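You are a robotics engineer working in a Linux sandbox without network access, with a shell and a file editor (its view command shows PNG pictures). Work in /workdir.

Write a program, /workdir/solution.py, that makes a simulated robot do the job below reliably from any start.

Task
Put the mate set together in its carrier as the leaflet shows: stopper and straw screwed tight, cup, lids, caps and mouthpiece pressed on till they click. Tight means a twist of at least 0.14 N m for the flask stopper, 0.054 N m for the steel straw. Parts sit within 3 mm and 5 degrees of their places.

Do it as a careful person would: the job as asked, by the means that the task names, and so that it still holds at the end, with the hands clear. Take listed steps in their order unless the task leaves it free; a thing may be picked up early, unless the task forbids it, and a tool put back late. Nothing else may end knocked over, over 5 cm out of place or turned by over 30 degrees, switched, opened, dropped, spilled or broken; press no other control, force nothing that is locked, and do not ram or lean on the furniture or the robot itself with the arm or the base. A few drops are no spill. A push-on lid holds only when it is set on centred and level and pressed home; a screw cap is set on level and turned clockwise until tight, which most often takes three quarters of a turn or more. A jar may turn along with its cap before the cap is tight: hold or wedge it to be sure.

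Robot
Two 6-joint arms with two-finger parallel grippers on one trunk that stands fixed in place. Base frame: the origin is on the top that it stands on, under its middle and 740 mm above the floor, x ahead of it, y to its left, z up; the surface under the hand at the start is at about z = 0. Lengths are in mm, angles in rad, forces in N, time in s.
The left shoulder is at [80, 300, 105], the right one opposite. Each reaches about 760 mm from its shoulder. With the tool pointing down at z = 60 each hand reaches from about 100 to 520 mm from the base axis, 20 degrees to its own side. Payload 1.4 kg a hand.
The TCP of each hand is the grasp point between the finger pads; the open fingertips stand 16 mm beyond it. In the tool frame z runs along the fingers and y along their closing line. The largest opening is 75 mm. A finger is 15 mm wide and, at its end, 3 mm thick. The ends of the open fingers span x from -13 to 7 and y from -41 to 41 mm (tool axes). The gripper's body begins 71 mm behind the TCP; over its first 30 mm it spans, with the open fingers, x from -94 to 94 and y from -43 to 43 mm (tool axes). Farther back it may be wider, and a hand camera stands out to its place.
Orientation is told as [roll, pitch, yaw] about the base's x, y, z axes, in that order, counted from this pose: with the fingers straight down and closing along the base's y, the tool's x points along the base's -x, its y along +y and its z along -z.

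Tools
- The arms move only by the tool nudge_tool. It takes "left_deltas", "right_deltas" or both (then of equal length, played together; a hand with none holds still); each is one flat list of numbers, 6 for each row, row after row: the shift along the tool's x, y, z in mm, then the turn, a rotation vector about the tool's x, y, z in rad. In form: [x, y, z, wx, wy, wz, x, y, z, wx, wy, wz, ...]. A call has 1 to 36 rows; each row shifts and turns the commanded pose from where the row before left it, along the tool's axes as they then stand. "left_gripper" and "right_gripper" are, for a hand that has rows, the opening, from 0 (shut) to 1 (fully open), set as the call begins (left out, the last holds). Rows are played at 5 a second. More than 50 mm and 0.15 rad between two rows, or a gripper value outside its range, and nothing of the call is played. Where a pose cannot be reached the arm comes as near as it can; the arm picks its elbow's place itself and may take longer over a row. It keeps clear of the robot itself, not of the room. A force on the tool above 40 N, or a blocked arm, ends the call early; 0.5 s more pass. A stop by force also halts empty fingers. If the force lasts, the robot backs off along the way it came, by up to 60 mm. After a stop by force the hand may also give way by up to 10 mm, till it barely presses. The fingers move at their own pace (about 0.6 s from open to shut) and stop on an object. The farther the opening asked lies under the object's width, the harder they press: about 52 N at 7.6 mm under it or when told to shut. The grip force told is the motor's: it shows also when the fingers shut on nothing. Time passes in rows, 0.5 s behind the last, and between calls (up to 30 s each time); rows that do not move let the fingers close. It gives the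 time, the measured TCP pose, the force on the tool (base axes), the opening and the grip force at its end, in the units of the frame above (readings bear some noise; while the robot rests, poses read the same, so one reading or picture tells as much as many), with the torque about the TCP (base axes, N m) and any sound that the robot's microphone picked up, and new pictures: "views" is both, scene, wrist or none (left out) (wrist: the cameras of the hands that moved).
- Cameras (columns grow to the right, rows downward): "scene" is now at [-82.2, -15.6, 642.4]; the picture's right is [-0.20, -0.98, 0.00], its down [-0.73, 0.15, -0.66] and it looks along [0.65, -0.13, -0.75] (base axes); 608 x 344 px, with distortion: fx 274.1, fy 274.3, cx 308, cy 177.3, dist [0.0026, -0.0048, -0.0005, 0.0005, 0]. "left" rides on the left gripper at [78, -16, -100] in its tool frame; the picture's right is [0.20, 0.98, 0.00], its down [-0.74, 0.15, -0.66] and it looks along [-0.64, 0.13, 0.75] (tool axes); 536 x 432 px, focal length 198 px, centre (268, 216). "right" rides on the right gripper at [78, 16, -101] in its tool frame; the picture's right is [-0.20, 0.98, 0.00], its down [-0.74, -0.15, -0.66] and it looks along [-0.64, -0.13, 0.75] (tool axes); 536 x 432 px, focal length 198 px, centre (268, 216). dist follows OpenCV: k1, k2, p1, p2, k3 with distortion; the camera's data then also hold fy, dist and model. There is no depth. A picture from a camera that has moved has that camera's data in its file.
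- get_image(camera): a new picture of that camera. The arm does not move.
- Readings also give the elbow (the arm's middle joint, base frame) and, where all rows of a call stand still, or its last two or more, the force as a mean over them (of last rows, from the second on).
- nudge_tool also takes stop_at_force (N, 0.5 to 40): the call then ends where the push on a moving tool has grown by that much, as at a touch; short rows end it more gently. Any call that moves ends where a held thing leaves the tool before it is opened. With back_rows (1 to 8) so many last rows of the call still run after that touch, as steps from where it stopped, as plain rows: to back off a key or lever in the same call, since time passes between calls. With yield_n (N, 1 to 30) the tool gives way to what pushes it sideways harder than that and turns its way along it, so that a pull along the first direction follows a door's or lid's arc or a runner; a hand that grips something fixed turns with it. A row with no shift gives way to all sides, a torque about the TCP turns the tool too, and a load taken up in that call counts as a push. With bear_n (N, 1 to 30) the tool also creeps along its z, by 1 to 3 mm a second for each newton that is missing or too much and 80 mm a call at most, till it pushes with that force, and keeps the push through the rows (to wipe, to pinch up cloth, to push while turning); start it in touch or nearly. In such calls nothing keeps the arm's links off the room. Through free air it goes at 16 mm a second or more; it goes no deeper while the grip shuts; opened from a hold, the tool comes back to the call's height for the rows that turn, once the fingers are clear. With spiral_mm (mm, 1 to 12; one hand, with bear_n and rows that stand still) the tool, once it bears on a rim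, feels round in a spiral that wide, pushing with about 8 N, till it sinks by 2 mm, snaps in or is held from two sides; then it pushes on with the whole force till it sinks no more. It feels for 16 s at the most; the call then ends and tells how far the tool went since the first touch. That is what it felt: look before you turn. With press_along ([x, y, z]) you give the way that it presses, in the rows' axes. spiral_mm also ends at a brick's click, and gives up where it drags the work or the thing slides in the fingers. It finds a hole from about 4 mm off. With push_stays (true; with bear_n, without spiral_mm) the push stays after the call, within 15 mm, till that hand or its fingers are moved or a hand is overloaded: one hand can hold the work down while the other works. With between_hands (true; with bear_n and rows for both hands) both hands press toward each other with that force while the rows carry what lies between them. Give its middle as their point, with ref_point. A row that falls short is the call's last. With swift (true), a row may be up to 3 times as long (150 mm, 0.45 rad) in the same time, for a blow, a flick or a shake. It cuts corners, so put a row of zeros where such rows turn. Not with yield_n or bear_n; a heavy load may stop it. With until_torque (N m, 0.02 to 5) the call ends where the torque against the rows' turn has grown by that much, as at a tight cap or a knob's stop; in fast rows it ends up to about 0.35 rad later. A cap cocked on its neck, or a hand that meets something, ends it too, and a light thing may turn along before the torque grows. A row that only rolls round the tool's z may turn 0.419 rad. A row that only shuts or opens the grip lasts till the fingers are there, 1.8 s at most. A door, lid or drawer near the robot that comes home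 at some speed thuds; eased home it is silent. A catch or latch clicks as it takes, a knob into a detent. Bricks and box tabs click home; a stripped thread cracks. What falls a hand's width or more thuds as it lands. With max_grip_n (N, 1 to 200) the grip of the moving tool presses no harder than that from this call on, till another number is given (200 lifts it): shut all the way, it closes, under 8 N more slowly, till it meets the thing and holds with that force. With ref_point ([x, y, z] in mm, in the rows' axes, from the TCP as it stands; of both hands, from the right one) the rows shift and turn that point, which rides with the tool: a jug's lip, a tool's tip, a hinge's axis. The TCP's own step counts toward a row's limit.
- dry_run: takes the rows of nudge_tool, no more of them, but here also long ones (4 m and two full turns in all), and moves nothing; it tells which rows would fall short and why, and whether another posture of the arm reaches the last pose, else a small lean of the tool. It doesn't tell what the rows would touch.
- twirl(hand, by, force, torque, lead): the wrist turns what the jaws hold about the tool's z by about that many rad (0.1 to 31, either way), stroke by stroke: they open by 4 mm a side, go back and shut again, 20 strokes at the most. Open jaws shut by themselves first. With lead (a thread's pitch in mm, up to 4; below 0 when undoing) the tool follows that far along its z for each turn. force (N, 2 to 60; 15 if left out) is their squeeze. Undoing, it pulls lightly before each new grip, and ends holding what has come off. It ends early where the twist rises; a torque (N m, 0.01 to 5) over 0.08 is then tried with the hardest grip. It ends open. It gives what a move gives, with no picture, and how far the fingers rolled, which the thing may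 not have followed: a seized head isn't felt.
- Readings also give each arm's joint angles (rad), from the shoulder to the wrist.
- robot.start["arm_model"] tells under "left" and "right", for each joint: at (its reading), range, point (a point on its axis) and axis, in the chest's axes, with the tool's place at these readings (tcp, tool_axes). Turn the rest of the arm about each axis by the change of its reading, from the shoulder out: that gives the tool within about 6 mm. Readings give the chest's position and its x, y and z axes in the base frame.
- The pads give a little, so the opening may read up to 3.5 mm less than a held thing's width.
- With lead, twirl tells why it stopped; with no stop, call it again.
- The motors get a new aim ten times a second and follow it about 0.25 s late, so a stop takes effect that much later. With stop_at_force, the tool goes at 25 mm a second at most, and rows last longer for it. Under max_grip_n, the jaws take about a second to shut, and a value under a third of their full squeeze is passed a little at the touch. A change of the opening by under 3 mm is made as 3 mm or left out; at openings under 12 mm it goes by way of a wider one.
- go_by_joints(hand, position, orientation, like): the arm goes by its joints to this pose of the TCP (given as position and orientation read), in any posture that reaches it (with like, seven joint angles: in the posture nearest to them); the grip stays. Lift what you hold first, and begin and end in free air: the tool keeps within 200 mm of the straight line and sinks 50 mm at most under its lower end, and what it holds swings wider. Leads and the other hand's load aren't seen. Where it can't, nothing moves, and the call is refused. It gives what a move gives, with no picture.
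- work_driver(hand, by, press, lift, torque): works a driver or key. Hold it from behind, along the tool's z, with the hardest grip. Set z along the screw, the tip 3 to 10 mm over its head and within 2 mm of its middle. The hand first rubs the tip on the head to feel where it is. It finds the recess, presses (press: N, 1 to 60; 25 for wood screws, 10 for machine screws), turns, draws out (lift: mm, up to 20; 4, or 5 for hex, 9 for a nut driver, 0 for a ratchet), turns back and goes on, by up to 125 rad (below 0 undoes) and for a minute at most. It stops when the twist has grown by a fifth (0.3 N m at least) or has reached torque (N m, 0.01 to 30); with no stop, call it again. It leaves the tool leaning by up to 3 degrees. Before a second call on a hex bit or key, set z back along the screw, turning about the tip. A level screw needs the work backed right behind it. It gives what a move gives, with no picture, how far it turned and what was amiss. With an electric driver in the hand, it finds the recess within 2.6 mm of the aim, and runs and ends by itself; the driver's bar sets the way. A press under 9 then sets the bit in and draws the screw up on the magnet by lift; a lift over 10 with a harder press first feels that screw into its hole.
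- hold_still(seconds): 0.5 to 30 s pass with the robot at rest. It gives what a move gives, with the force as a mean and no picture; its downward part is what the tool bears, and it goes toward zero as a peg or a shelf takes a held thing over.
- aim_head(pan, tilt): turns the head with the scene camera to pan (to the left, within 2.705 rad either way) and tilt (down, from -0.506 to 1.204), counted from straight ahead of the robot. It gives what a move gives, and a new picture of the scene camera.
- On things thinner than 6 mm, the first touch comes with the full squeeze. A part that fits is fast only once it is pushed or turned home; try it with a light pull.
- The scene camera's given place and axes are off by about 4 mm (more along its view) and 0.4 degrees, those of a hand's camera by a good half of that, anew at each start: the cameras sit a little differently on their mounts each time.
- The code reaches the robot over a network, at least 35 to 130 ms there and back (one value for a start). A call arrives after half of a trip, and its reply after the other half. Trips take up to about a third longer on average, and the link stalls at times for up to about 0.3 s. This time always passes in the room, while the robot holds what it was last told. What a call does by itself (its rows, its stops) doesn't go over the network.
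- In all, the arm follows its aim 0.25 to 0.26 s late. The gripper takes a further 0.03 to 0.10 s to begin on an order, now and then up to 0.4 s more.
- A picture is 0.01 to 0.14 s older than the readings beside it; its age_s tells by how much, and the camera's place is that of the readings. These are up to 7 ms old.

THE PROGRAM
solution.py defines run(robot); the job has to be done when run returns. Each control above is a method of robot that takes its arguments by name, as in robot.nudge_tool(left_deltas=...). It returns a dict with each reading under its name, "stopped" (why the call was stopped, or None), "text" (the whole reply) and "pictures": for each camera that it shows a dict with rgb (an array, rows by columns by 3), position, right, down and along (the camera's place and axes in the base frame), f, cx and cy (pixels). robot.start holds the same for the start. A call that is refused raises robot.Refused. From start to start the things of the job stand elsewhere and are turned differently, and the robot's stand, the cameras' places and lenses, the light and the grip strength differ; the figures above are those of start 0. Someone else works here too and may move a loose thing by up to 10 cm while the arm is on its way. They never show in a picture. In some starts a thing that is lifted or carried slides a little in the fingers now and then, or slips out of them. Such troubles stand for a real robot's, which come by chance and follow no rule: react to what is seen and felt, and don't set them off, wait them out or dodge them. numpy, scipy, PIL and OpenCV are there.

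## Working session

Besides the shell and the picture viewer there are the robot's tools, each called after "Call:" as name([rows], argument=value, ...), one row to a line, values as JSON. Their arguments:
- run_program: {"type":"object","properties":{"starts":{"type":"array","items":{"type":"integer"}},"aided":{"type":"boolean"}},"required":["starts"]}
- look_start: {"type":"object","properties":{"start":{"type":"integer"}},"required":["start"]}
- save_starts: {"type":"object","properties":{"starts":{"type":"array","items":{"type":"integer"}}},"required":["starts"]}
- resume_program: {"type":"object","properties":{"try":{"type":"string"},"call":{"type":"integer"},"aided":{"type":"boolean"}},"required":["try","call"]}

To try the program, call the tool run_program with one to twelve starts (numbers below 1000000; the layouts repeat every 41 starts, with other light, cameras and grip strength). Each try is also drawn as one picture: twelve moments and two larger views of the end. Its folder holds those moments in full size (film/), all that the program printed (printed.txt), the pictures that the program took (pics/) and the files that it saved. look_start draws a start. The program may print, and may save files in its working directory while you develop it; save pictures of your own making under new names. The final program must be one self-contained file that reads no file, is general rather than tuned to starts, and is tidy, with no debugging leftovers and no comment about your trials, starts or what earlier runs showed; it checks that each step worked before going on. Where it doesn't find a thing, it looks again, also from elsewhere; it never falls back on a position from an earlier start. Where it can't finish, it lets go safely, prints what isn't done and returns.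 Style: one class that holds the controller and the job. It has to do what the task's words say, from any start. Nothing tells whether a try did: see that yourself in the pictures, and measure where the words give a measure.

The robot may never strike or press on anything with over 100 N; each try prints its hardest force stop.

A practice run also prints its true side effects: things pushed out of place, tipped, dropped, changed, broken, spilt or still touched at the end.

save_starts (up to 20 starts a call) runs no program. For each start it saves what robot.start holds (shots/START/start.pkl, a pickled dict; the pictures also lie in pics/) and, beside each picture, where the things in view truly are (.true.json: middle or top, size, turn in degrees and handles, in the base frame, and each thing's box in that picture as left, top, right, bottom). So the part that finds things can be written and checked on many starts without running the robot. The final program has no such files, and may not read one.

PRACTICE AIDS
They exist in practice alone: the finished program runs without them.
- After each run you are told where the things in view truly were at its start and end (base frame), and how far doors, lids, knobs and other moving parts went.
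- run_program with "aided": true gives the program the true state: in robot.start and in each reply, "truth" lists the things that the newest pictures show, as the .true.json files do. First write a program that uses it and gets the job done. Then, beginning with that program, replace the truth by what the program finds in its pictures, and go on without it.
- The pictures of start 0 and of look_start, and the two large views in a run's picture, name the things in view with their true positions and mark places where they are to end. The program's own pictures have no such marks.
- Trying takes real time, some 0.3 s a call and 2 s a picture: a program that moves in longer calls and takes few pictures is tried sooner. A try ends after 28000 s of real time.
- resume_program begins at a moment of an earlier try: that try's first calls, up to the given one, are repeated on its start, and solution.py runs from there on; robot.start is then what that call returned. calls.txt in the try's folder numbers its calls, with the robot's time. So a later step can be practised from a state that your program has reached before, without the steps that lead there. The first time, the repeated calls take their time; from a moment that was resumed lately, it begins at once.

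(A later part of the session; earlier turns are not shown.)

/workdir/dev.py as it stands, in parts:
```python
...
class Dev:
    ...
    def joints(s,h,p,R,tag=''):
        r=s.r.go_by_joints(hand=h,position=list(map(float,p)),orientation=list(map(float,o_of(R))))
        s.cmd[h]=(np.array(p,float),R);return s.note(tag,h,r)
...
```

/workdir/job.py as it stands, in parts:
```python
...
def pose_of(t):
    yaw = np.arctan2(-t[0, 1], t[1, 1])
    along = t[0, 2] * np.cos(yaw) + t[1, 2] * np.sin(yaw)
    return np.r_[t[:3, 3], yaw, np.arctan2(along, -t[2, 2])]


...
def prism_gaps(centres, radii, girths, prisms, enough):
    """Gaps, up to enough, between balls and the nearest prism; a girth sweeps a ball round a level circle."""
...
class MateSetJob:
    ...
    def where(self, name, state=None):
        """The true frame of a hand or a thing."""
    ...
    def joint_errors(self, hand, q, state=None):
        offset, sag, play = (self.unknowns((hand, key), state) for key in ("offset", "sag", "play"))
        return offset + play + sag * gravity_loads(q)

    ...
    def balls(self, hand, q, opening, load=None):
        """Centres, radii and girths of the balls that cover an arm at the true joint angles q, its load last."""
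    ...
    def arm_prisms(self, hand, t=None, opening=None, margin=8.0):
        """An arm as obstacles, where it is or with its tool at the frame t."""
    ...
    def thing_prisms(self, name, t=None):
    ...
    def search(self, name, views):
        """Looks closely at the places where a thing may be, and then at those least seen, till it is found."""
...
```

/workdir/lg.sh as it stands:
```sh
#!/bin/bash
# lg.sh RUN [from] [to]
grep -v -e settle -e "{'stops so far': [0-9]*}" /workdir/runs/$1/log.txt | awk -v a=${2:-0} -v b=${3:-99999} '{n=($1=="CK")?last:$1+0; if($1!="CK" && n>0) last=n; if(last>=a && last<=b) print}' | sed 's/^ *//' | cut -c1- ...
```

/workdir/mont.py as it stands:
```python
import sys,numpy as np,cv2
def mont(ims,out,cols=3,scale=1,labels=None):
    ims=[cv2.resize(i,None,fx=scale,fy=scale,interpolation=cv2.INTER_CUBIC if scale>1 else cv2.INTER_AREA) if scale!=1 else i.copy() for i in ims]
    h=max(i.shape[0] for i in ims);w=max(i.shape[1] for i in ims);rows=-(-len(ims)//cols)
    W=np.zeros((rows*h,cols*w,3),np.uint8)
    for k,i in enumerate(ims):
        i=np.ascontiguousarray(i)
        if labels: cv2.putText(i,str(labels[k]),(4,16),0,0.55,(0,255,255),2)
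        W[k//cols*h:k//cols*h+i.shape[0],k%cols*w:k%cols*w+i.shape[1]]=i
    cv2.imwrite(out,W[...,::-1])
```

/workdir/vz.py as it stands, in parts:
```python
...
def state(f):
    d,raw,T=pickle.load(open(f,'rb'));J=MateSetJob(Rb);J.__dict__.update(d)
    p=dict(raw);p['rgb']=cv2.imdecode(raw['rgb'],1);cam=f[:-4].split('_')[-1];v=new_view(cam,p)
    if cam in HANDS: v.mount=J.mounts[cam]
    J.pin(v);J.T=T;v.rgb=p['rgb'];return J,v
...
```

```bash
cd /workdir && cat src/60_handling.py
```

```text
    # ------------------------------------------------------------------------------------------------------ handling

    def look(self, *hands, views=None):
        """Updates the estimate from the hands' cameras; gives, for each thing, the best support that it found."""
        self.views, support = views or self.snap(*hands), {}
        for view in self.views:
            for name, fit in self.observe(view).items():
                support[name] = max(support.get(name, 0), fit.support)
        return support

    def grasp_frame(self, name, pose):
        """The tool frame, at the yaw and tilt of the pose, that grips a part; the yaw follows one that lies."""
        t, pinch = self.where(name), self.pinch[name]
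        turn = wrapped(bearing_of(t[:3, 2]) + pinch.skew - pose[3], np.pi) if lying(t) else 0
        return tool_frame(pinching(pinch, t, pose[3] + turn, pose[4]))

    def reach(self, hand, name, pose):
        """Brings the open fingers down round a part."""
        self.park(OTHER[hand])
        hover = self.raised(hand, pose, self.lift_of(name) + 3)
        self.travel(hand, hover, self.spread_for(name))
        self.loosen_stack(name)
        clear = frame((self.top_over_pinch(name, self.where(name)) + 12) * UP)
        for _ in range(2):
            if self.look(hand).get(name, 1) < SEEN + 0.15 * (not upright(self.where(name))):
                (self.fallen if name in self.strayed else self.missed).add(name)
                self.strayed.add(name)
                raise RuntimeError(f"the {name} is not where it was")
            if self.recheck(self.views):
                raise RuntimeError("a thing was moved")
            self.settle(hand, clear @ self.grasp_frame(name, hover), within=1.2, tries=2)
        if not self.move(hand, frame(5 * UP) @ self.grasp_frame(name, pose), stride=8):
            raise RuntimeError(f"the {hand} hand was stopped at the {name}")
        self.look(hand)
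        self.settle(hand, self.grasp_frame(name, pose), PINCH * UP, within=0.7, tries=3)

    def grips(self, hand, name):
        return -self.pinch[name].give < self.opening[hand] - self.pinch[name].width < 2.5

    def grip(self, name, leg):
        """Closes the fingers on a part, which from then on moves with the hand."""
        hand = leg.hand
        self.reach(hand, name, leg.pick)
        self.look(hand)
        self.set_fingers(hand, 0, max_grip_n=PARTS[name].squeeze)
        if not self.grips(hand, name):
            self.fallen.add(name)
            raise RuntimeError(f"the fingers missed the {name}")
        parent, t = self.things[name].parent, self.where(name)
        depth = {PARTS[name].base: PARTS[name].depth, "holder": STORED_DEPTHS.get(name, 0.0)}.get(parent, 0.0)
        back = resting_place(parent, np.linalg.inv(self.where(parent)) @ t, depth)
        self.way_back = SimpleNamespace(hand=hand, place=leg.pick, goal=back)
        t[:3, 3] -= self.where(hand)[:3, 1] * to_local(self.where(hand), to_world(t, self.pinch[name].point))[1]
        self.put(name, t, [0.7, 0.7, 1, 0.012, 0.012, 0.05 * (name == "filter")], hand)

    def pick(self, name, leg):
        """Grips a part and lifts it."""
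        self.grip(name, leg)
        self.move(leg.hand, frame(LIFT * UP) @ self.where(leg.hand), stride=12)
        if not self.check_load(name, [leg.hand]) and upright(self.where(name)):
            raise RuntimeError(f"the {name} does not show in the fingers")

    def check_load(self, name, cameras):
        """Makes sure that the first of these hands still has a part and sees how it slid; tells whether it shows."""
        hand, thing, best = cameras[0], self.things[name], SimpleNamespace(score=-9)
        self.views = self.snap(*cameras)
        if not self.grips(hand, name):
            raise RuntimeError(f"the {name} slipped out of the fingers")
        for view in self.views:
            self.observe(view, without=name)
        mean, cov, local = self.mean, self.cov, thing.local
        fall = self.top_over_pinch(name, self.where(name)) * self.where(hand)[2, :3]
        t = self.where(name)
        traces = [self.visible_trace(view, name, np.linalg.inv(self.lens(view)) @ t) for view in self.views]
        counts = np.array([len(trace.at) if trace else 0 for trace in traces])
        for slip in SLIPS:
            if best.score < 0.9 - slip.doubt:
                self.mean, self.cov = mean, cov.copy()
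                thing.local = frame(PINCH * UP, spin(1, slip.turn)) @ frame(-PINCH * UP - slip.drop * fall) @ local
                self.loosen(name, self.slip_spread(name, slip.slide, slip.swing))
                fits = [self.observe(view, [name]).get(name) for view in self.views]
                shares = [fit.support * min(1.15 * fit.count / (count + 1), 1) if fit else 0
                          for fit, count in zip(fits, counts)]
                score = np.average(shares, weights=np.sqrt(counts) + 1e-6) - slip.doubt
                if score > best.score:
                    best = SimpleNamespace(score=score, support=max(shares), state=(self.mean, self.cov, thing.local))
        self.mean, self.cov, thing.local = best.state
        for view in self.views:
            self.pin(view)
        return best.support > 0.5

    def seat_of(self, goal, height=0.0):
        return self.where(goal.base) @ frame(height * UP) @ goal.seat

    def place_of(self, name):
        """The frame of a part when it and all under it sit exactly in their places."""
        return self.place_of(PARTS[name].base) @ PARTS[name].seat if name in PARTS else self.where(name)

    def offset(self, name, goal):
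        """How far a part is from a seat, in the axes of the seat's base, and how far it leans from it."""
        t = np.linalg.inv(self.where(goal.base)) @ self.where(name)
        return (t - goal.seat)[:3, 3], np.arccos(min(t[:3, 2] @ goal.seat[:3, 2], 1))

    def carrying_frame(self, name, leg, height):
        """The tool frame, at about the leg's yaw, that holds the part at this height over the leg's goal."""
        t, grip = self.seat_of(leg.goal, height), np.linalg.inv(self.where(name)) @ self.where(leg.hand)
        wanted = t[:3, :3].T @ tool_frame(leg.place)[:3, :3] @ grip[:3, :3].T
        turn = np.arctan2(wanted[1, 0] - wanted[0, 1], wanted[0, 0] + wanted[1, 1])
        return t @ standing(0, 0, np.pi * round(turn / np.pi) if name == "filter" else turn) @ grip

    def watch(self, name, leg):
        """Brings the free hand's camera to see the mouth of a seat from the side; tells whether it can."""
        hand, target = OTHER[leg.hand], self.seat_of(leg.goal, leg.goal.depth)[:3, 3]
        prisms = (self.obstacles() + self.arm_prisms(leg.hand, margin=30)
                  + self.arm_prisms(leg.hand, self.carrying_frame(name, leg, 0), WIDEST, 30))
        poses, lenses = self.viewpoints(hand, target, prisms, 130, 330, 0.2, 0.8)
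        across = unit((self.where(leg.hand) @ MOUNTS[leg.hand])[:3, 3] - target)
        merits = -np.linalg.norm(lenses - target, axis=1) / 120 - np.abs(unit(lenses - target) @ across) ** 2
        solids = self.robot_solids(hand)
        marks = np.r_[target + (SHAPES[name].radius + 2) * CIRCLE, target + [[0, 0, 15], [0, 0, 30]]]
        best = np.argsort(-merits)[:25]
        shown = [1 - self.hidden(solids, lenses[k], marks, [name]).mean() for k in best]
        for k in best[np.argsort(-merits[best] - 3 * np.array(shown))][:3]:
            if self.passes(hand, poses[k]) and self.attempt(self.travel, hand, poses[k], WIDEST):
                return True
        return False

    def line_up(self, name, leg, cameras):
        """Brings the held part to just above its goal, centred and level."""
        hand, depth = leg.hand, leg.goal.depth
        entry = self.entry_of(name, leg.goal) - 8
        for height in [entry] + [depth + 3.5] * 4:
            foot = to_local(self.where(hand), self.where(name)[:3, 3])
            self.settle(hand, self.carrying_frame(name, leg, height), foot, 0.45 if depth else 2)
            shown = self.check_load(name, cameras)
            place, lean = self.offset(name, leg.goal)
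            if shown and np.linalg.norm(place[:2]) < (0.55 if depth else 3) and lean < 1.2 * DEG and height < depth + 8:
                break

    def lower(self, name, leg):
        """Lowers the held part straight down till it rests on something, and bears on it lightly."""
        hand, goal, top = leg.hand, leg.goal, self.where(leg.hand)
        self.lag[hand] += joint_angles(hand, self.aim[hand]) - joint_angles(hand, self.command_for(hand, top))
        start, end = self.offset(name, goal)[0][2], goal.rest - (2 if goal.depth else 12)
        for height in np.linspace(start, end, int((start - end) / 6) + 2)[1:]:
            self.move(hand, frame((height - start) * UP) @ top, stride=2.5)
            if not self.grips(hand, name):
                raise RuntimeError(f"the {name} slipped out of the fingers")
            if self.offset(name, goal)[0][2] > height + 4.5:
                break
        self.move(hand, frame((self.offset(name, goal)[0][2] - start) * UP) @ top, push=3, stride=4)

    def deliver(self, name, leg):
        """Carries the held part to its goal and lowers it till it rests there; gives the cameras that see it."""
        hand, goal, cameras = leg.hand, leg.goal, [leg.hand]
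        self.park(OTHER[hand])
        self.travel(hand, pose_of(self.carrying_frame(name, leg, self.entry_of(name, goal))))
        for attempt in range(6):
            if goal.depth and self.watch(name, leg):
                cameras = [hand, OTHER[hand]]
            self.loosen_stack(goal.base)
            self.check_load(name, cameras)
            if self.recheck(self.views):
                raise RuntimeError("a thing was moved")
            if name == "filter" and attempt:
                self.orient(name, self.views)
            prisms = self.obstacles(without=[goal.base])
            if self.room(hand, self.carrying_frame(name, leg, 8), self.pinch[name].width, prisms) < 0:
                raise self.cramped(f"no room for the hand with the {name}")
            self.line_up(name, leg, cameras)
            self.lower(name, leg)
            if not goal.depth:
                return cameras
            self.loosen_stack(goal.base)
            self.check_load(name, cameras)
            if self.offset(name, goal)[0][2] < goal.rest + min(0.6 * (goal.depth - goal.rest), 5):
                return cameras
            self.draw_back(name, leg)
        raise RuntimeError(f"the {name} does not go into its place")

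    def draw_back(self, name, leg):
        """Lifts the held part off a goal that did not take it; it may have swung in the fingers."""
        self.move(leg.hand, self.carrying_frame(name, leg, self.entry_of(name, leg.goal)), stride=8)
        self.loosen(name, self.slip_spread(name, 1, 0.04))

    def let_go(self, hand, name, base, t=None):
        """Opens the fingers round a part, which from then on moves with the base, and draws the hand up."""
        t = self.where(name) if t is None else t
        self.put(name, t, [0.8, 0.8, 1.5, 0.02, 0.02, 0.05 * (name == "filter")], base)
        self.lag[hand] = np.zeros(6)
        self.move(hand, self.where(hand))
        self.loosen_stack(base)
        self.set_fingers(hand, self.spread_for(name))
        self.rise(hand, self.lift_of(name))

    def set_down(self, name, leg):
        """Stands the held part at a goal where it stays loose."""
        cameras = self.deliver(name, leg)
        self.let_go(leg.hand, name, leg.goal.base)
        if leg.goal.base is None and leg.goal.seat[2, 2] < 0.999:
            self.fallen.add(name)
        self.look(*cameras)

    def press(self, name, leg, cameras=None):
        """Presses the held part home, harder and harder till it clicks, and once more.

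        A hand that is too weak there leaves the part on its seat.
        """
        hand, goal = leg.hand, leg.goal
        self.sounds.clear()
        for _ in range(3):
            cameras = cameras or self.deliver(name, leg)
            most = np.clip(self.strength(hand, self.carrying_frame(name, leg, 0)), 6, FIRMEST)
            for push in np.linspace(6, most, int(most / 3)):
                clicked = "snap" in self.sounds
                aim = self.carrying_frame(name, leg, max(self.offset(name, goal)[0][2] - 1.5, 0))
                if not self.move(hand, aim, push=push, stride=6) or clicked:
                    break
            self.move(hand, self.carrying_frame(name, leg, 0), stride=8)
            if "snap" in self.sounds:
                self.fastened.add(name)
            if name in self.fastened or push < FIRMEST:
                self.let_go(hand, name, goal.base, self.seat_of(goal) if name in self.fastened else None)
                self.look(*cameras)
                return
            self.draw_back(name, leg)
            cameras = None
        raise RuntimeError(f"the {name} does not click")

    def press_anew(self, name):
        """Presses home a part that rests on its seat, with the strongest grip."""
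        hand, pose = self.best_grip(name)
        leg = SimpleNamespace(hand=hand, pick=pose, place=pose, goal=PARTS[name])
        self.grip(name, leg)
        self.press(name, leg, [hand])
        if name not in self.fastened:
            raise RuntimeError(f"the {name} does not click")

    def straighten(self):
        """Makes sure that the straw stands upright in the slot, and stands it up by its mouthpiece if it leans."""
        name = "mouthpiece"
        for _ in range(5):
            self.loosen_stack(name)
            self.look_around(name, to_world(self.where("straw"), 80 * UP), 2)
            if np.linalg.norm((self.where(name) - self.place_of(name))[:2, 3]) < 3.5:
                return
            hand, pose = self.best_grip(name)
            self.reach(hand, name, pose)
            self.set_fingers(hand, 0, max_grip_n=PARTS[name].squeeze)
            self.move(hand, tool_frame(pinching(self.pinch[name], self.place_of(name), *pose[3:])), stride=2, rest=3)
            self.put("filter", self.place_of("filter"), [0.5, 0.5, 0.3, 0, 0, 0.05], "carrier")
            self.set_fingers(hand, self.spread_for(name))
            self.rise(hand, self.lift_of(name))
        raise RuntimeError("the straw leans")

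    def stroke(self, hand, axis, start, turn, push, **options):
        """Turns the tool clockwise from the frame start about the z axis of a frame, pushing down.

        Gives its last frame, or None if it was stopped by the twist.
        """
        share = np.linspace(0, 1, int(abs(turn) / 0.11) + 3)[1:]
        aims = axis @ frame(np.zeros((len(share), 3)), spin(2, -turn * share)) @ np.linalg.inv(axis) @ start
        if self.command(hand, self.command_for(hand, aims, push), **options):
            return aims[-1]
        if "until_torque" not in options:
            raise RuntimeError(f"the {hand} hand was stopped in a turn")
        return None

    def swing(self, hand, name, pose, **options):
        """Swings the open fingers round a part to the yaw of the pose."""
        turn = wrapped(pose_of(self.where(hand))[3] - pose[3])
        start = self.grasp_frame(name, pose + [0, 0, 0, turn, 0])
        return self.stroke(hand, self.where(name), start, turn, 0, **options)

    def start_thread(self, name, leg):
        """Sets the held part into its thread and turns it as far as the hand can."""
        hand = leg.hand
        cameras = self.deliver(name, leg)
        axis, start = self.seat_of(leg.goal), self.carrying_frame(name, leg, leg.goal.rest)
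        turns = np.arange(1, 13) * 0.1
        arc = axis @ frame(np.zeros((len(turns), 3)), spin(2, -turns)) @ np.linalg.inv(axis) @ start
        prisms = self.obstacles(hand, without=[leg.goal.base])
        free = np.minimum(*(self.room(hand, frame(z * UP) @ arc, self.spread_for(name), prisms)
                            for z in (0, self.lift_of(name)))) > 3
        turn = 0.1 * np.cumprod(free).sum()
        if turn:
            self.move(hand, self.stroke(hand, axis, start, turn, 3))
        self.fastened.add(name)
        self.let_go(hand, name, leg.goal.base, self.seat_of(leg.goal, self.offset(name, leg.goal)[0][2]))
        self.look(*cameras)

    def hold(self, hand, name, pose):
        """Grips a thing from the side, at the height, yaw and tilt of the pose."""
        self.travel(hand, pose_of(tool_frame(pose) @ frame(-55 * UP)), WIDEST)
        self.look(hand)
        t = self.where(name)
        t = tool_frame(np.r_[to_world(t, [0, 0, pose[2] - t[2, 3]]), pose[3:]])
        self.settle(hand, t @ frame(-50 * UP), within=1.0, tries=2)
        self.move(hand, t, stride=10)
        self.set_fingers(hand, 0, max_grip_n=45)
        return t

    def screw(self, name):
        """Turns a part that stands in its thread till it is tight; the other hand holds the flask if it can reach."""
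        part, sweep = PARTS[name], self.best_sweep(name)
        hand = sweep.hand
        self.reach(hand, name, sweep.entry)
        holding = None if sweep.hold is None else self.hold(OTHER[hand], part.base, sweep.hold)
        try:
            self.tighten(name, sweep, wedged=part.base == "flask" and holding is None)
        finally:
            if holding is not None:
                self.set_fingers(OTHER[hand], WIDEST)
                self.move(OTHER[hand], holding @ frame(-55 * UP), stride=12)
        self.swing(hand, name, sweep.entry)
        self.rise(hand, self.lift_of(name))
        self.loosen_stack(name)
        self.look(hand)

    def tighten(self, name, sweep, wedged):
        """Turns a part stroke by stroke till a twist well over what it must be has stopped three strokes of four.

        A wedged base is pressed onto its floor, so that it turns along only when the part is tight: that hides the
        twist, so the part is turned for more than a full turn after it is seen to be down.  The straw is kept upright.
        """
        part, hand, twists, lefts, stops = PARTS[name], sweep.hand, [], [], []
        self.swing(hand, name, sweep.start)
        self.swing(hand, name, sweep.start - [0, 0, 0, sweep.turn, 0], rest=4)
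        idle = self.reading[hand + "_wrist_torque"][2]
        for count in range(int(40 / sweep.turn)):
            self.swing(hand, name, sweep.start)
            if count % 3 == 2 or name == "straw":
                self.loosen(name, [0, 0, 0.6, 0, 0, 0])
                self.loosen_stack(name)
                self.look(hand)
            lefts.append(self.offset(name, part)[0][2])
            if abs((self.where(hand) - self.grasp_frame(name, sweep.start))[2, 3]) > 2.5:
                self.settle(hand, self.grasp_frame(name, sweep.start), PINCH * UP, within=1.5)
            self.move(hand, self.grasp_frame(name, sweep.start), opening=0, max_grip_n=part.squeeze, rest=5)
            if not self.grips(hand, name):
                raise RuntimeError(f"the fingers missed the {name}")
            if name == "straw":
                self.put("filter", self.place_of("filter"), [0.3, 0.3, 0.3, 0, 0, 0.05], "carrier")
            axis, near = self.seat_of(part, lefts[-1]), lefts[-1] < 2
            start = tool_frame(pinching(part.pinch, axis, *sweep.start[3:]))
            if wedged:
                end = self.stroke(hand, axis, start, sweep.turn, sweep.push if near else 8, rest=2)
            else:
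                end = self.stroke(hand, axis, start, sweep.turn, 3, rest=4, until_torque=2.2 * part.twist)
            twists.append(near * (2 * part.twist if end is None else self.reading[hand + "_wrist_torque"][2] - idle))
            stops.append(near and end is None)
            if end is not None:
                self.move(hand, end, stride=10)
            self.set_fingers(hand, self.spread_for(name))
            self.things[name].local[2, 3] -= np.clip(lefts[-1], 0, part.pitch * sweep.turn / (2 * np.pi))
            if np.sum(np.less(lefts, 1)) * sweep.turn > 7 if wedged else sum(stops[-4:]) > 2:
                return
        if wedged or np.mean(twists[-4:]) < part.twist:
            raise RuntimeError(f"the {name} does not get tight")
```

```bash
cd /workdir && ./lg.sh 045_start322 150 260 | head -40; cat rp.py; python rp.py 045_start322 189 196 right | cut -c1-260; grep -l "forearm\|upper arm\|elbow on" runs/*/log.txt
```

```text
153 flask lined up 2 cams off [ 0.4  0.2 24.4] lean 0.1 true [-0.  0.] dz 24.0 tilt 0
159 flask lowered F[-1.  3. -2.] T[-0.08 -0.05  0.02] op 57.2 g 53 off [-0.1  0.2  0.7] lean 0.2 true [-1.  0.] dz 0.0 tilt 0
160 flask delivered off [-0.1  1.8 -0.2] lean 0.4 true [-1.  1.] dz 0.0 tilt 0
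164 flask DONE off [-0.2  1.8 -0.8] lean 0.6 true [-1.  1.] dz 0.0 tilt 0
CK flask call 164 491s wait 371 cpu 50 t 393 rss 335
164 ASSEMBLE filter
174 orient 3 views 94 -> 94 filter yaw -87 z 0 tilt 0 xy [242.0, -474.0]
174 plan right merit 13.4 [ 238.71 -473.41   55.64   -0.97    0.4 ] [446.34  55.28  69.83   0.95   0.4 ] carrier 0.2s
189 picked F[-1.  1. -2.] T[-0.03 -0.03 -0.04] op 12.8 g 24 filter yaw -87 z 36 tilt 1 xy [241.0, -472.0] pinch [-0.   0.2 44.1]
194 !! stopped in row 3 (right hand): the arm was blocked (forearm on something outside); the commanded pose is now the measured one
195 SETBACK filter : the right hand was stopped short of its place |  | missed set()
202 filter lined up 1 cams off [-450.7 -355.8   -7.8] lean 0.1 true [-205. -536.] dz -9.0 tilt 0
206 filter lowered F[1. 1. 3.] T[-0.07  0.01 -0.01] op 12.6 g 24 off [-450.9 -357.4  -13.2] lean 0.2 true [-204. -538.] dz -14.0 tilt 0
206 filter delivered off [-450.9 -357.4  -13.2] lean 0.2 true [-204. -538.] dz -14.0 tilt 0
CK recover call 211 614s wait 486 cpu 56 t 513 rss 335
211 ASSEMBLE filter
219 orient 3 views 94 -> 94 filter yaw -87 z 0 tilt 0 xy [243.0, -476.0]
219 plan right merit 13.2 [ 240.22 -475.     55.71   -1.18    0.4 ] [446.25  55.37  69.84   0.95   0.4 ] carrier 0.2s
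234 picked F[-1.  0. -0.] T[-0.01  0.   -0.01] op 13.2 g 22 filter yaw -87 z 35 tilt 1 xy [243.0, -475.0] pinch [ 0.1  0.4 45.1]
255 filter lined up 2 cams off [-0.  -0.2 26.2] lean 0.1 true [-1. -0.] dz 27.0 tilt 0
import sys,re,glob
d=sorted(glob.glob('runs/%s*'%sys.argv[1]))[0];a,b=int(sys.argv[2]),int(sys.argv[3]);H=sys.argv[4:] or ['left','right']
for l in open(d+'/replies.txt'):
    n=int(l.split()[0])
    if a<=n<=b:
        head,rest=l.split(' | ',1);kv=rest.strip().split(' ; ')
        o=[head.replace('nudge_tool ','').replace('_deltas','').replace("'",'').replace('_gripper','G')]
        for x in kv:
            for h in H:
                for k,s in(('_position','p'),('_orientation','o'),('_ft_force','F'),('_opening','op'),('_joint angles','q')):
                    if x.startswith(h+k) and (h in head or len(H)==1): o.append(s+x[len(h+k):].replace(', ',' '))
            if not x.startswith(('left_','right_','t ','stopped None','stops so')): o.append(x[:160])
        print(' '.join(o))
189 {views: wrist, right: 1} p [240.8 -473.9 93.2] o [0.023 -0.401 -1.037] F [-0.8 0.8 -1.5] op 12.8 q [-0.752 -0.281 0.0 2.197 0.831 1.658 0.262]
190 {right: 36} p [407.3 -183.3 150.1] o [0.019 -0.408 0.202] F [-2.2 -1.7 -1.9] op 12.6 q [0.325 0.152 0.0 1.573 1.011 1.6 0.113]
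191 {right: 18} p [442.9 56.9 113.7] o [0.023 -0.416 0.981] F [-6.7 -6.8 -3.1] op 12.6 q [0.731 0.955 0.0 0.473 1.314 1.449 -0.23]
192 {leftG: 1.0, left: 35} p [443.3 57.3 114.9] o [0.021 -0.419 0.981] F [-2.5 -1.7 -1.5] op 12.6 q [0.731 0.958 0.0 0.463 1.318 1.449 -0.23]
193 {views: wrist, right: 1, left: 1} p [443.3 57.3 114.9] o [0.021 -0.419 0.981] F [-1.8 -2.2 -0.8] op 12.6 q [0.731 0.958 0.0 0.463 1.318 1.449 -0.23]
194 {right: 8} stopped stopped in row 3 (right hand): the arm was blocked (forearm on something outside); the commanded pose is now the measured one p [438.0 57.9 114.9] o [0.026 -0.398 0.986] F [-2.2 -1.7 -0.5] op 12.6 q [0.738 0.993 0.0 0.391 1.377 1.45 -0.2
195 go_by_joints {hand: right, like: [0.738, 0.993, 0.0, 0.391, 1.377, 1.45, -0.229], position: [438.0, 57.9, 114.9], orientation: [0.026, -0.398, 0.986]} p [437.5 57.8 117.2] o [0.026 -0.402 0.984] F [-0.6 0.7 0.5] op 12.6 q [0.738 0.993 0.0 0.38 1.384 1.45 -
196 {left: 7} p [436.8 56.8 110.9] o [0.029 -0.386 0.984] F [1.6 2.1 -0.5] op 12.6 q [0.738 0.995 0.0 0.4 1.379 1.45 -0.229]
runs/045_start322/log.txt
```

```bash
cd /workdir && cat src/40_motion.py
```

```text
    # -------------------------------------------------------------------------------------------------------- moving

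    def play(self, hand, rows, opening=None, **options):
        """Plays rows in as many calls as they need; tells whether all were played."""
        if opening is not None:
            options[hand + "_gripper"] = float(np.clip(opening / WIDEST, 0, 1))
        for first in range(0, len(rows), 36):
            options[hand + "_deltas"] = [float(v) for v in np.ravel(rows[first:first + 36])]
            reply = self.take_reading(self.robot.nudge_tool(**options))
            if reply["stopped"] or "out of reach" in reply["text"]:
                self.anchor(hand)
                return False
        return True

    def anchor(self, hand):
        """Commands a hand to where it is, so that its command is known again."""
        self.aim[hand] = self.read_frame(hand)
        pose = {key: self.reading[f"{hand}_{key}"] for key in ("position", "orientation")}
        with contextlib.suppress(self.robot.Refused):
            self.take_reading(self.robot.go_by_joints(hand=hand, like=self.reading[f"{hand}_joint angles"], **pose))

    def command(self, hand, aims, stride=35.0, rest=1, **options):
        """Shifts the commanded frame through the aims; tells whether it got to the last one unstopped."""
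        rows = []
        for aim in aims:
            step = np.linalg.inv(self.aim[hand]) @ aim
            turn = rotation_vector(step[:3, :3])
            count = int(max(np.linalg.norm(step[:3, 3]) / stride, np.linalg.norm(turn) / 0.14)) + 1
            rows += [np.r_[Rotation.from_rotvec(-turn * k / count).apply(step[:3, 3]), turn] / count
                     for k in range(count)]
            self.aim[hand] = aim
        return self.play(hand, rows + [np.zeros(6)] * rest, **options)

    def move(self, hand, t, push=0.0, **options):
        """Moves the tool straight to a true frame, where it is to push down so hard."""
        return self.command(hand, [self.command_for(hand, t, push)], **options)

    def settle(self, hand, t, point=(0, 0, 0), within=0.6, tries=4):
        """Comes down to a true frame, always from one side, till a point of the tool is there; gives the miss."""
        goal = self.read_joints(hand, t)
        back = self.read_joints(hand, frame(11 * UP) @ t) - goal
        back = np.copysign(np.maximum(np.abs(back), BACKLASH), back + 1e-4)
        for attempt in range(tries):
            way = joint_angles(hand, self.command_for(hand, t)) + np.outer([1, 0.8, 0.45, 0.2, 0.06, 0], back)
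            if not self.command(hand, link_frames(hand, way.clip(JOINT_LOW, JOINT_HIGH))[3], rest=2):
                raise RuntimeError(f"the {hand} hand was stopped short of its place")
            miss = (to_world(self.where(hand), point) - to_world(t, point)) * [1, 1, 0.5]
            if np.linalg.norm(miss) < within or attempt == tries - 1:
                return np.linalg.norm(miss)
            self.lag[hand] += np.clip(goal - self.joints[hand], -0.03, 0.03) * (0.7 if attempt else 1)

    def set_fingers(self, hand, opening, **options):
        self.play(hand, np.zeros((2, 6)), opening=opening, **options)

    # ------------------------------------------------------------------------------------------------------ planning

    def balls(self, hand, q, opening, load=None):
        """Centres, radii and girths of the balls that cover an arm at the true joint angles q, its load last."""
        tool = hand_balls(hand, opening)
        girth = np.zeros(0)
        if load is not None:
            tool, girth = np.r_[tool, np.c_[load[:, :3], np.full(len(load), 4.0)]], load[:, 3]
        groups = ARM_BALLS + (tool,)
        centres = np.concatenate([group[:, :3] @ np.swapaxes(t[..., :3, :3], -1, -2) + t[..., None, :3, 3]
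                                  for group, t in zip(groups, link_frames(hand, q))], -2)
        radii = np.concatenate([group[:, 3] for group in groups])
        return centres + self.unknowns((hand, "base")), radii, np.pad(girth, (len(radii) - len(girth), 0))

    def load_of(self, name, grip, level):
        """Level discs (x, y, z, radius), in the tool frame, that cover a thing at the frame grip in that frame.

        Small ones all over its side serve for a thing that is not kept level.
        """
        form = SHAPES[name]
        centres = np.linspace(3, form.height - 3, int(form.height / (12 if level else 20)) + 2)[:, None] * UP
        if not level:
            centres = (centres[:, None] + (form.radius - 4) * CIRCLE[::2]).reshape(-1, 3)
        return np.c_[to_world(grip, centres), np.full(len(centres), form.radius - 3 if level else 2)]

    def present_load(self, hand):
        name = self.held(hand)
        if name is None:
            return None
        return self.load_of(name, np.linalg.inv(self.where(hand)) @ self.where(name), upright(self.where(name)))

    def arm_prisms(self, hand, t=None, opening=None, margin=8.0):
        """An arm as obstacles, where it is or with its tool at the frame t."""
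        q = self.true_joints(hand, self.where(hand) if t is None else t)
        opening = self.opening[hand] if opening is None else opening
        centres, radii, girths = self.balls(hand, q, opening, self.present_load(hand))
        radii = radii + np.maximum(margin, 28 * (np.arange(len(radii)) < len(ARM_BALLS[0]) + len(ARM_BALLS[1])))
        return [prism(x, y, z + 0.85 * r, 0.9 * r + g, foot=z - 0.85 * r)
                for (x, y, z), r, g in zip(centres, radii, girths)]

    def thing_prisms(self, name, t=None):
        t, prisms = self.where(name) if t is None else t, []
        if not upright(t):
            along = standing(0, 0, bearing_of(t[:3, 2]))
            low, high = np.percentile(to_local(along, outline_of(name, t)), [0, 100], axis=0)
            return [prism(*to_world(along, (low + high) / 2)[:2], high[2], 0, *(high - low)[:2] / 2, heading(along))]
        for x, y, _, _, length, width, radius, _, top in SHAPES[name].prisms:
            x, y, top = to_world(t, [x, y, top])
            prisms.append(prism(x, y, top, radius, length, width, heading(t)))
        return prisms

    def obstacles(self, hand=None, without=()):
        """The things that no hand holds and, for a given hand, the other arm."""
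        prisms = [p for name, thing in self.things.items() if name not in without and thing.parent not in HANDS
                  for p in self.thing_prisms(name)]
        return prisms + (self.arm_prisms(OTHER[hand]) if hand else [])

    def room(self, hand, t, opening, prisms, load=None, enough=40.0):
        """The least gap between an arm with its tool at the frames t and all else; negative where out of reach.

        The gaps of fingers and load count in full, the others less the caution.  A joint near its end counts like a
        gap, and so does a wrist near the arm's own axis.
        """
        q = self.true_joints(hand, t.reshape(-1, 4, 4))
        angles = np.array([q, q - self.joint_errors(hand, q)])
        slack = np.minimum(angles - JOINT_LOW, JOINT_HIGH - angles).min((0, 2))
        room = np.minimum(np.minimum(slack * 250 + 1, outreach(q) - 30) - self.caution, enough)
        alive = np.flatnonzero(room > 0)
        if len(alive):
            centres, radii, girths = self.balls(hand, q[alive], opening, load)
            first = sum(map(len, ARM_BALLS))
            bulky = girths == 0
            bulky[first:first + 2 * len(FINGER_BALLS)] = False
            radii = radii + self.caution * bulky
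            gaps = np.where(bulky | (girths > 0), centres[..., 2] - radii, enough)
            gaps = np.minimum(gaps, prism_gaps(centres, radii, girths, prisms, enough))
            upper = len(ARM_BALLS[0])
            gaps[:, upper:] = np.minimum(gaps[:, upper:], prism_gaps(
                centres[:, upper:], radii[upper:], girths[upper:], FIXTURES, enough))
            own = np.linalg.norm(centres[:, first::2, None] - centres[:, None, :upper], axis=-1)
            own = (own - (radii + girths)[first::2, None] - radii[:upper]).min((1, 2))
            room[alive] = np.minimum.reduce([room[alive], gaps.min(1), own + self.caution])
        return room.reshape(t.shape[:-2])

    def cramped(self, reason):
        """The error for a lack of room; the tries after it make do with less."""
        self.caution = 0.0
        return RuntimeError(reason)

    def route(self, hand, start, goal, opening, prisms, load, patience=900):
        """Corner poses of a way that keeps clear of everything, or None; a load keeps its tilt and stays low."""
        start, goal = np.array(start, float), np.array(goal, float)
        base, scale = arm_base(hand)[:2], np.array([1, 1, 1, 130, 150])
        outward = np.array([bearing_of(pose[:2] - base) for pose in (start, goal)])
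        start[3], goal[3] = outward + wrapped([start[3], goal[3]] - outward)
        radius = np.mean([np.linalg.norm(pose[:2] - base) for pose in (start, goal)])
        bends = (start + goal) / 2, np.r_[base + radius * spin(2, outward.mean())[:2, 0], (start + goal)[2:] / 2]
        ends = self.room(hand, tool_frame([start, goal]), opening, prisms, load)
        if ends[1] < -2:
            return None

        def merit(way, pitch):
            marks = np.r_[0, np.cumsum(np.linalg.norm(np.diff(way, axis=0) * scale, axis=1) + 1e-6)]
            along = np.union1d(np.arange(0, marks[-1], pitch), marks)
            poses = np.stack([np.interp(along, marks, column) for column in way.T], -1)
            wanted = np.minimum(np.minimum(ends[0] - 2 + 0.15 * along, ends[1] - 2 + 0.15 * (marks[-1] - along)), 30)
            short = wanted - self.room(hand, tool_frame(poses), opening, prisms, load)
            if np.any(short > np.maximum(0.7 * wanted, 1)):
                return -1000 - short.max()
            return -max(short.max(), 0) - 0.02 * marks[-1] - (0 if load is None else 0.05 * poses[:, 2].max())

        def lifted(pose, height, tilt):
            return np.r_[pose[:2], max(pose[2], height), pose[3], pose[4] if load is not None else max(pose[4], tilt)]

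        ways = [np.array([start, *(lifted(pose, height, tilt) for pose in (start, bend, goal)), goal]) for bend in bends
                for height, tilt in ((0, 0), (90, 0), (130, 0.1), (170, 0.3), (210, 0.45), (250, 0.6), (290, 0.75))]
        ranked = sorted(((merit(way, 25), k) for k, way in enumerate(ways)), reverse=True)
        for trial in range(patience):
            if trial % 30 == 0 and ranked[0][0] > -1000 and (trial >= 60 or ranked[0][0] > -30):
                score, k = ranked.pop(0)
                if merit(ways[k], 7) > score - 6:
                    return ways[k]
            way = ways[ranked[min(int(self.rng.exponential(2 + trial / 60)), len(ranked) - 1)][1]].copy()
            sway = np.array([70, 70, 45, 0.4, 0.2 * (load is None)]) * self.rng.choice([0.3, 1, 1.6])
            way[1:4] += self.rng.normal(size=(3, 5)) * sway * (self.rng.random((3, 1)) < 0.6)
            way[1:4, 2] = np.maximum(way[1:4, 2], min(start[2], goal[2]))
            ways.append(way)
            ranked = sorted(ranked + [(merit(way, 25), len(ways) - 1)], reverse=True)
        return None

    def passes(self, hand, goal):
        """Whether an empty hand readily finds a way to a pose."""
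        return self.route(hand, pose_of(self.where(hand)), goal, WIDEST, self.obstacles(hand), None, 60) is not None

    def travel(self, hand, goal, opening=None):
        """Takes a hand to a pose by a clear way, and sets the fingers as it starts."""
        width = self.opening[hand] if opening is None else opening
        start, prisms, load = pose_of(self.where(hand)), self.obstacles(hand), self.present_load(hand)
        for _ in range(4):
            way = self.route(hand, start, goal, width, prisms, load)
            if way is not None:
                break
        else:
            raise self.cramped(f"no clear way for the {hand} hand")
        stride = 22 if self.held(hand) else 36
        poses = []
        for a, b in zip(way[:-1], way[1:]):
            length = np.linalg.norm((b - a) * [1, 1, 1, 260, 260])
            if length > 1:
                share = np.linspace(0, 1, int(length / stride) + 3)[1:, None]
                poses += list(a + (b - a) * (0.5 * share + 0.5 * share ** 2 * (3 - 2 * share)))
        self.lag[hand] = np.zeros(6)
        aims = self.command_for(hand, tool_frame(poses or way[-1:]))
        if not self.command(hand, aims, stride=48, opening=opening):
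            raise RuntimeError(f"the {hand} hand was stopped on its way")
        if np.abs(self.joints[hand] - joint_angles(hand, aims[-1])).max() > 0.06:
            self.anchor(hand)
            self.command(hand, aims[-1:])

    def raised(self, hand, pose, by):
        """A pose that is higher by so much, and tilted no more than the wrist needs there."""
        options = pose + np.array([[0, 0, by, 0, tilt] for tilt in np.arange(30) * 0.03])
        return options[np.argmax(self.room(hand, tool_frame(options), WIDEST, [], enough=3))]

    def rise(self, hand, by):
        """Lifts an empty hand straight up."""
        pose = pose_of(self.where(hand))
        poses = [self.raised(hand, pose, z) for z in np.linspace(0, by, int(by / 13) + 2)[1:]]
        self.command(hand, self.command_for(hand, tool_frame(poses)))

    def park(self, hand):
        """Takes a hand to its own side, where it hides little and is out of the other's way."""
        if np.linalg.norm(self.where(hand)[:3, 3] - sided(hand, PARK)[:3]) > 50:
            self.travel(hand, sided(hand, PARK))

    def viewpoints(self, hand, target, prisms, near=140.0, far=260.0, low=0.15, high=1.0):
        """Poses from which a hand's camera sees the target clear of its own fingers, with its places there."""
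        count = 6000
        bearing, dip = self.rng.uniform(-np.pi, np.pi, count), self.rng.uniform(low, high, count)
        sight = np.c_[np.cos(dip) * np.cos(bearing), np.cos(dip) * np.sin(bearing), -np.sin(dip)]
        lens = target - sight * self.rng.uniform(near, far, (count, 1))
        yaw, tilt = bearing + self.rng.uniform(-0.7, 0.7, count), self.rng.uniform(0, 1.4, count)
        poses = np.c_[np.zeros((count, 3)), yaw, tilt]
        camera = tool_frame(poses) @ MOUNTS[hand]
        poses[:, :3] = lens - camera[:, :3, 3]
        seen = np.einsum("nij,ni->nj", camera[:, :3, :3], sight)
        column, row = seen[:, 0] / seen[:, 2], seen[:, 1] / seen[:, 2]
        good = (seen[:, 2] > 0) & (np.abs(column) < 0.7) & (row > -0.7) & (row < -0.4) & (poses[:, 2] > 50)
        poses, lens = poses[good], lens[good]
        good = self.room(hand, tool_frame(poses), WIDEST, prisms, enough=20) >= 15
        return poses[good], lens[good]
```

```bash
cd /workdir && ls runs/045_start322 | grep -E "o0?19[0-9]|s019" ; cat vz.py | head -40; grep -n "ARM_BALLS" -B1 -A6 src/2*.py src/10*.py | head -50; grep -E "^19[0-7] " runs/045_start322/calls.txt | cut -c1-600 | head -8
```

```text
o0193_left.jpg
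o0193_right.jpg
s0193_left.pkl
s0193_right.pkl
"""vz.py RUN a b name [cols] [half]: crops round a thing, with the state's outline before the fit, and the truth"""
import sys,glob
from dv import *
from mont import mont
class Rb: start=pickle.load(open('/workdir/shots/0/start.pkl','rb'));Refused=Exception
def state(f):
    d,raw,T=pickle.load(open(f,'rb'));J=MateSetJob(Rb);J.__dict__.update(d)
    p=dict(raw);p['rgb']=cv2.imdecode(raw['rgb'],1);cam=f[:-4].split('_')[-1];v=new_view(cam,p)
    if cam in HANDS: v.mount=J.mounts[cam]
    J.pin(v);J.T=T;v.rgb=p['rgb'];return J,v
def files(run,a,b):
    d=sorted(glob.glob('/workdir/runs/%s*'%run))[0]
    return [f for f in sorted(glob.glob(d+'/s[0-9]*.pkl')) if a<=int(f.split('/')[-1][1:5])<=b]
def ck(run,n):
    J=MateSetJob(Rb);d,_,J.T=pickle.load(open(sorted(glob.glob('/workdir/runs/%s*/ck_%d.pkl'%(run,n)))[0],'rb'));J.__dict__.update(d);J.robot=Rb;return J
if __name__=='__main__':
    name=sys.argv[4];cols=int(sys.argv[5]) if len(sys.argv)>5 else 5;h=int(sys.argv[6]) if len(sys.argv)>6 else 50;ims=[];L=[]
    for f in files(sys.argv[1],int(sys.argv[2]),int(sys.argv[3])):
        J,v=state(f)
        if name not in J.things: continue
        c=to_local(v.lens,to_world(J.where(name),[[0,0,SHAPES[name].height/2]]))
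        if not in_picture(v,c)[0]: continue
        c=pixels(v,c)[0];k=150/h;M=np.array([[k,0,150-k*c[0]],[0,k,150-k*c[1]]]);im=cv2.warpAffine(v.rgb,M,(300,300),flags=cv2.INTER_CUBIC)
        F=J.fit(v,name)
        if F:
            for p,a in zip(F.trace.at,F.agreeing): cv2.circle(im,tuple((M@[*p,1]).round().astype(int).tolist()),1,(0,255,0) if a>.5 else (255,0,0),-1)
        if v.camera in HANDS: im=im[::-1,::-1].copy()
        ims.append(im);L.append(f.split('/')[-1][2:-4]+(' %.2f'%F.support if F else '')+(' t%d'%J.T[name]['tilt'] if name in J.T else ''))
    mont(ims,'v/a.png',cols,1,L)
src/10_geometry.py-184-
src/10_geometry.py:185:ARM_BALLS = (
src/10_geometry.py-186-    chain_of_balls([0, 0, 70], [0, 0, UPPER_ARM], 42, 6),
src/10_geometry.py-187-    np.r_[chain_of_balls([-25, 0, -5], [-60, 0, 0], 44, 2), chain_of_balls([-60, 0, 45], [-60, 0, 245], 36, 7)],
src/10_geometry.py-188-    np.r_[chain_of_balls([-70, 0, 0], [0, 0, 0], 37, 3), chain_of_balls([-25, 0, -40], [0, 0, -40], 34, 2)])
src/10_geometry.py-189-FINGER_BALLS = np.array([
src/10_geometry.py-190-    [6, 1.5, 12, 2.5], [0, 1.5, 14, 2.5], [-8, 1.5, 9, 2.5], [6, 2, 3, 3], [-4, 2, 2, 3], [-16, 2, -1, 3],
src/10_geometry.py-191-    [5, 3, -6, 3.5], [-8, 2.5, -8, 3.5], [-21, 2.5, -10, 3.5], [4, 4, -15, 4.5], [-11, 4, -17, 4.5], [-27, 4, -19, 4.5],
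190 461.2 s nudge_tool
191 465.4 s nudge_tool
192 473.3 s nudge_tool
193 474.1 s nudge_tool
194 476.4 s nudge_tool
195 477.1 s go_by_joints
196 479.3 s nudge_tool
197 488.2 s nudge_tool
```

```bash
cd /workdir && cat > /tmp/f1.py <<'EOF'
import sys; sys.path.insert(0,'/workdir')
from vz import *
J,v=state('/workdir/runs/045_start322/s0193_right.pkl')
np.set_printoptions(precision=0,suppress=True,linewidth=150)
for q in ([0.731,0.958,0.463,1.318,1.449,-0.23],[0.738,0.993,0.391,1.377,1.45,-0.229]):
    q=np.array(q)+J.joint_errors('right',np.array(q)) if hasattr(J,'joint_errors') else np.array(q)
    c,r,g=J.balls('right',q,12.6)
    for n in J.things:
        if J.things[n].parent in HANDS: continue
        G=prism_gaps(c[:20],r[:20],g[:20],J.thing_prisms(n),200)
        if G.min()<60: print(n,int(G.min()),int(G.argmin()),c[G.argmin()],r[G.argmin()])
    print('left', prism_gaps(c[:20],r[:20],g[:20],J.arm_prisms('left',margin=0),300).min())
print(J.joints['right'].round(2).tolist(), pose_of(J.where('left')).round(1).tolist())
print({k:(np.round(t['centre']).tolist()) for k,t in J.T.items()})
import cv2
a=[cv2.imread('/workdir/runs/045_start322/o0193_%s.jpg'%h)[::-1,::-1] for h in ('left','right')]
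cv2.imwrite('/workdir/v/a.png',np.hstack(a))
EOF
python /tmp/f1.py
```

```text
flask 22 4 [ 216. -162.  232.] 42.0
left 123.9920412418463
flask 15 4 [ 218. -158.  225.] 42.0
left 119.87179817752804
[0.73, 0.96, 0.47, 1.32, -0.12, -0.23] [332.9, 152.7, 148.8, -1.3, 1.2]
{'carrier': [321.0, -13.0, 37.0], 'flask': [213.0, -76.0, 107.0], 'yerba tin': [281.0, -37.0, 64.0], 'sugar tin': [342.0, -1.0, 53.0], 'mate cup': [639.0, -307.0, 44.0], 'steel cup': [395.0, 325.0, 27.0], 'green cap': [529.0, 377.0, 9.0], 'yellow lid': [324.0, -450.0, 21.0], 'yellow cap': [569.0, -287.0, 9.0], 'straw': [463.0, -300.0, 72.0], 'mouthpiece': [464.0, -350.0, 42.0], 'holder': [463.0, -300.0, 20.0], 'leaflet': [640.0, 15.0, 133.0], 'filter': [448.0, 57.0, 81.0], 'green lid': [680.0, 305.0, 21.0], 'stopper': [507.0, 278.0, 16.0]}
```

View /workdir/v/a.png

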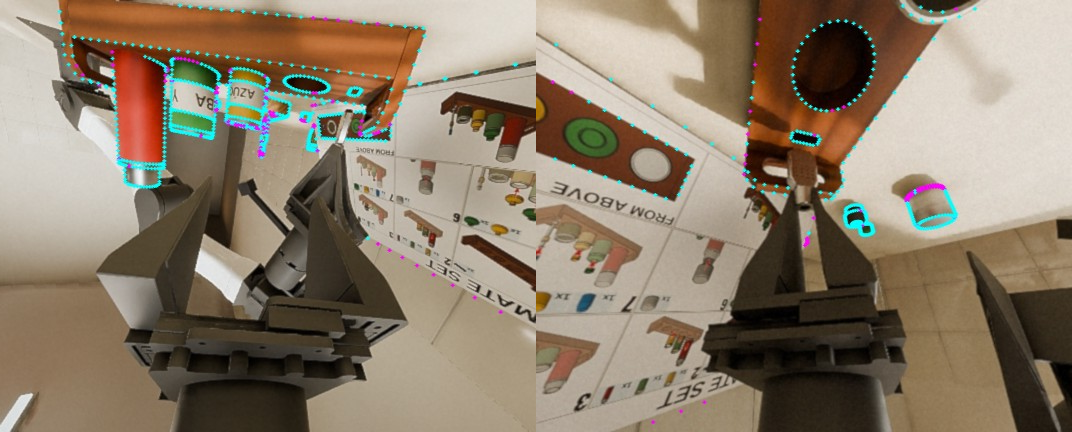

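```bash
cd /workdir && grep -h -o "the arm was blocked[^;]*" runs/*/log.txt | sort | uniq -c; grep -n "JOINT_LOW\b\|JOINT_HIGH\b\|def outreach" -A0 src/10*.py; sed -n '/^def outreach/,/^$/p;/^def joint_angles/,/^$/p;/^def link_frames/,/^$/p' src/10_geometry.py; python - <<'EOF'
import re,glob,numpy as np
for d in sorted(glob.glob('runs/04[245]*')):
    Q={'left':[], 'right':[]}
    for l in open(d+'/replies.txt'):
        for h in Q:
            m=re.search(h+r'_joint angles \[([^\]]*)\]',l)
            if m: Q[h].append([int(l.split()[0])]+[float(x) for x in m[1].split(',')])
    q=np.array(Q['left']+Q['right']);k=q[:,4].argmin()
    if q[k,4]<0.55: print(d[5:],'min q3 %.2f at %d'%(q[k,4],q[k,0]),(q[:,4]<0.45).sum(),end=' | ')
EOF
```

```text
      1 the arm was blocked
      1 the arm was blocked (forearm on something outside)
104:JOINT_LOW = np.array([-2.0, -1.536, 0.35, -1.536, -1.536, -2.059])
105:JOINT_HIGH = np.array([2.0, 2.059, 3.054, 1.536, 1.536, 2.059])
--
161:def outreach(q):
def link_frames(hand, q):
    """Frames of the upper arm, the forearm, the wrist and the tool at the joint angles q."""
    swing = spin(2, q[..., 0])
    pitch = np.cumsum(q[..., 1:4], axis=-1)
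    upper, fore, wrist = (swing @ spin(1, pitch[..., k]) for k in range(3))
    shoulder = arm_base(hand) + 20 * swing[..., 0]
    elbow = shoulder + UPPER_ARM * upper[..., 2]
    knuckle = elbow + fore @ [-60, 0, 245] + WRIST_LINK * wrist[..., 2]
    tool = wrist @ spin(0, q[..., 4]) @ spin(2, q[..., 5])
    return frame(shoulder, upper), frame(elbow, fore), frame(knuckle, wrist), frame(knuckle + tool @ TOOL_OFFSET, tool)

def joint_angles(hand, t):
    """Joint angles for tool frames; beyond the arm's reach the elbow comes out stretched past its limit."""
    knuckle = t[..., :3, 3] - t[..., :3, :3] @ TOOL_OFFSET - arm_base(hand)
    swing = np.arctan2(knuckle[..., 1], knuckle[..., 0])
    m = spin(2, -swing) @ t[..., :3, :3]
    pitch = np.arctan2(m[..., 0, 2], m[..., 2, 2]) % (2 * np.pi)
    out = np.hypot(knuckle[..., 0], knuckle[..., 1]) - 20 - WRIST_LINK * np.sin(pitch)
    up = knuckle[..., 2] - WRIST_LINK * np.cos(pitch)
    bend = np.arccos(np.clip((out ** 2 + up ** 2 - UPPER_ARM ** 2 - FOREARM ** 2) / (2 * UPPER_ARM * FOREARM), -1, 1))
    lift = np.arctan2(out, up) - np.arctan2(FOREARM * np.sin(bend), UPPER_ARM + FOREARM * np.cos(bend))
    return np.stack([swing, lift, bend + CRANK, pitch - lift - bend - CRANK, -np.arcsin(np.clip(m[..., 1, 2], -1, 1)),
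                     np.arctan2(m[..., 1, 0], m[..., 1, 1])], -1)

def outreach(q):
    """How far the wrist stands from the upright axis of its arm at the joint angles q."""
    return 20 + np.sin(np.cumsum(q[..., 1:4], axis=-1) - [0, CRANK, 0]) @ [UPPER_ARM, FOREARM, WRIST_LINK]

042_start289 min q3 0.47 at 176 0 | 042_start290 min q3 0.52 at 446 0 | 042_start292 min q3 0.45 at 48 0 | 042_start293 min q3 0.53 at 119 0 | 042_start300 min q3 0.53 at 906 0 | 044_start301 min q3 0.50 at 215 0 | 044_start303 min q3 0.50 at 171 0 | 044_start306 min q3 0.53 at 101 0 | 044_start307 min q3 0.50 at 1059 0 | 044_start309 min q3 0.45 at 624 0 | 044_start310 min q3 0.48 at 100 0 | 044_start311 min q3 0.36 at 640 4 | 044_start312 min q3 0.45 at 51 2 | 045_start313 min q3 0.44 at 173 2 | 045_start314 min q3 0.52 at 154 0 | 045_start315 min q3 0.50 at 552 0 | 045_start319 min q3 0.53 at 694 0 | 045_start320 min q3 0.45 at 494 2 | 045_start322 min q3 0.35 at 651 8 | 045_start323 min q3 0.49 at 355 0 | 045_start352 min q3 0.45 at 375 2 | 
```

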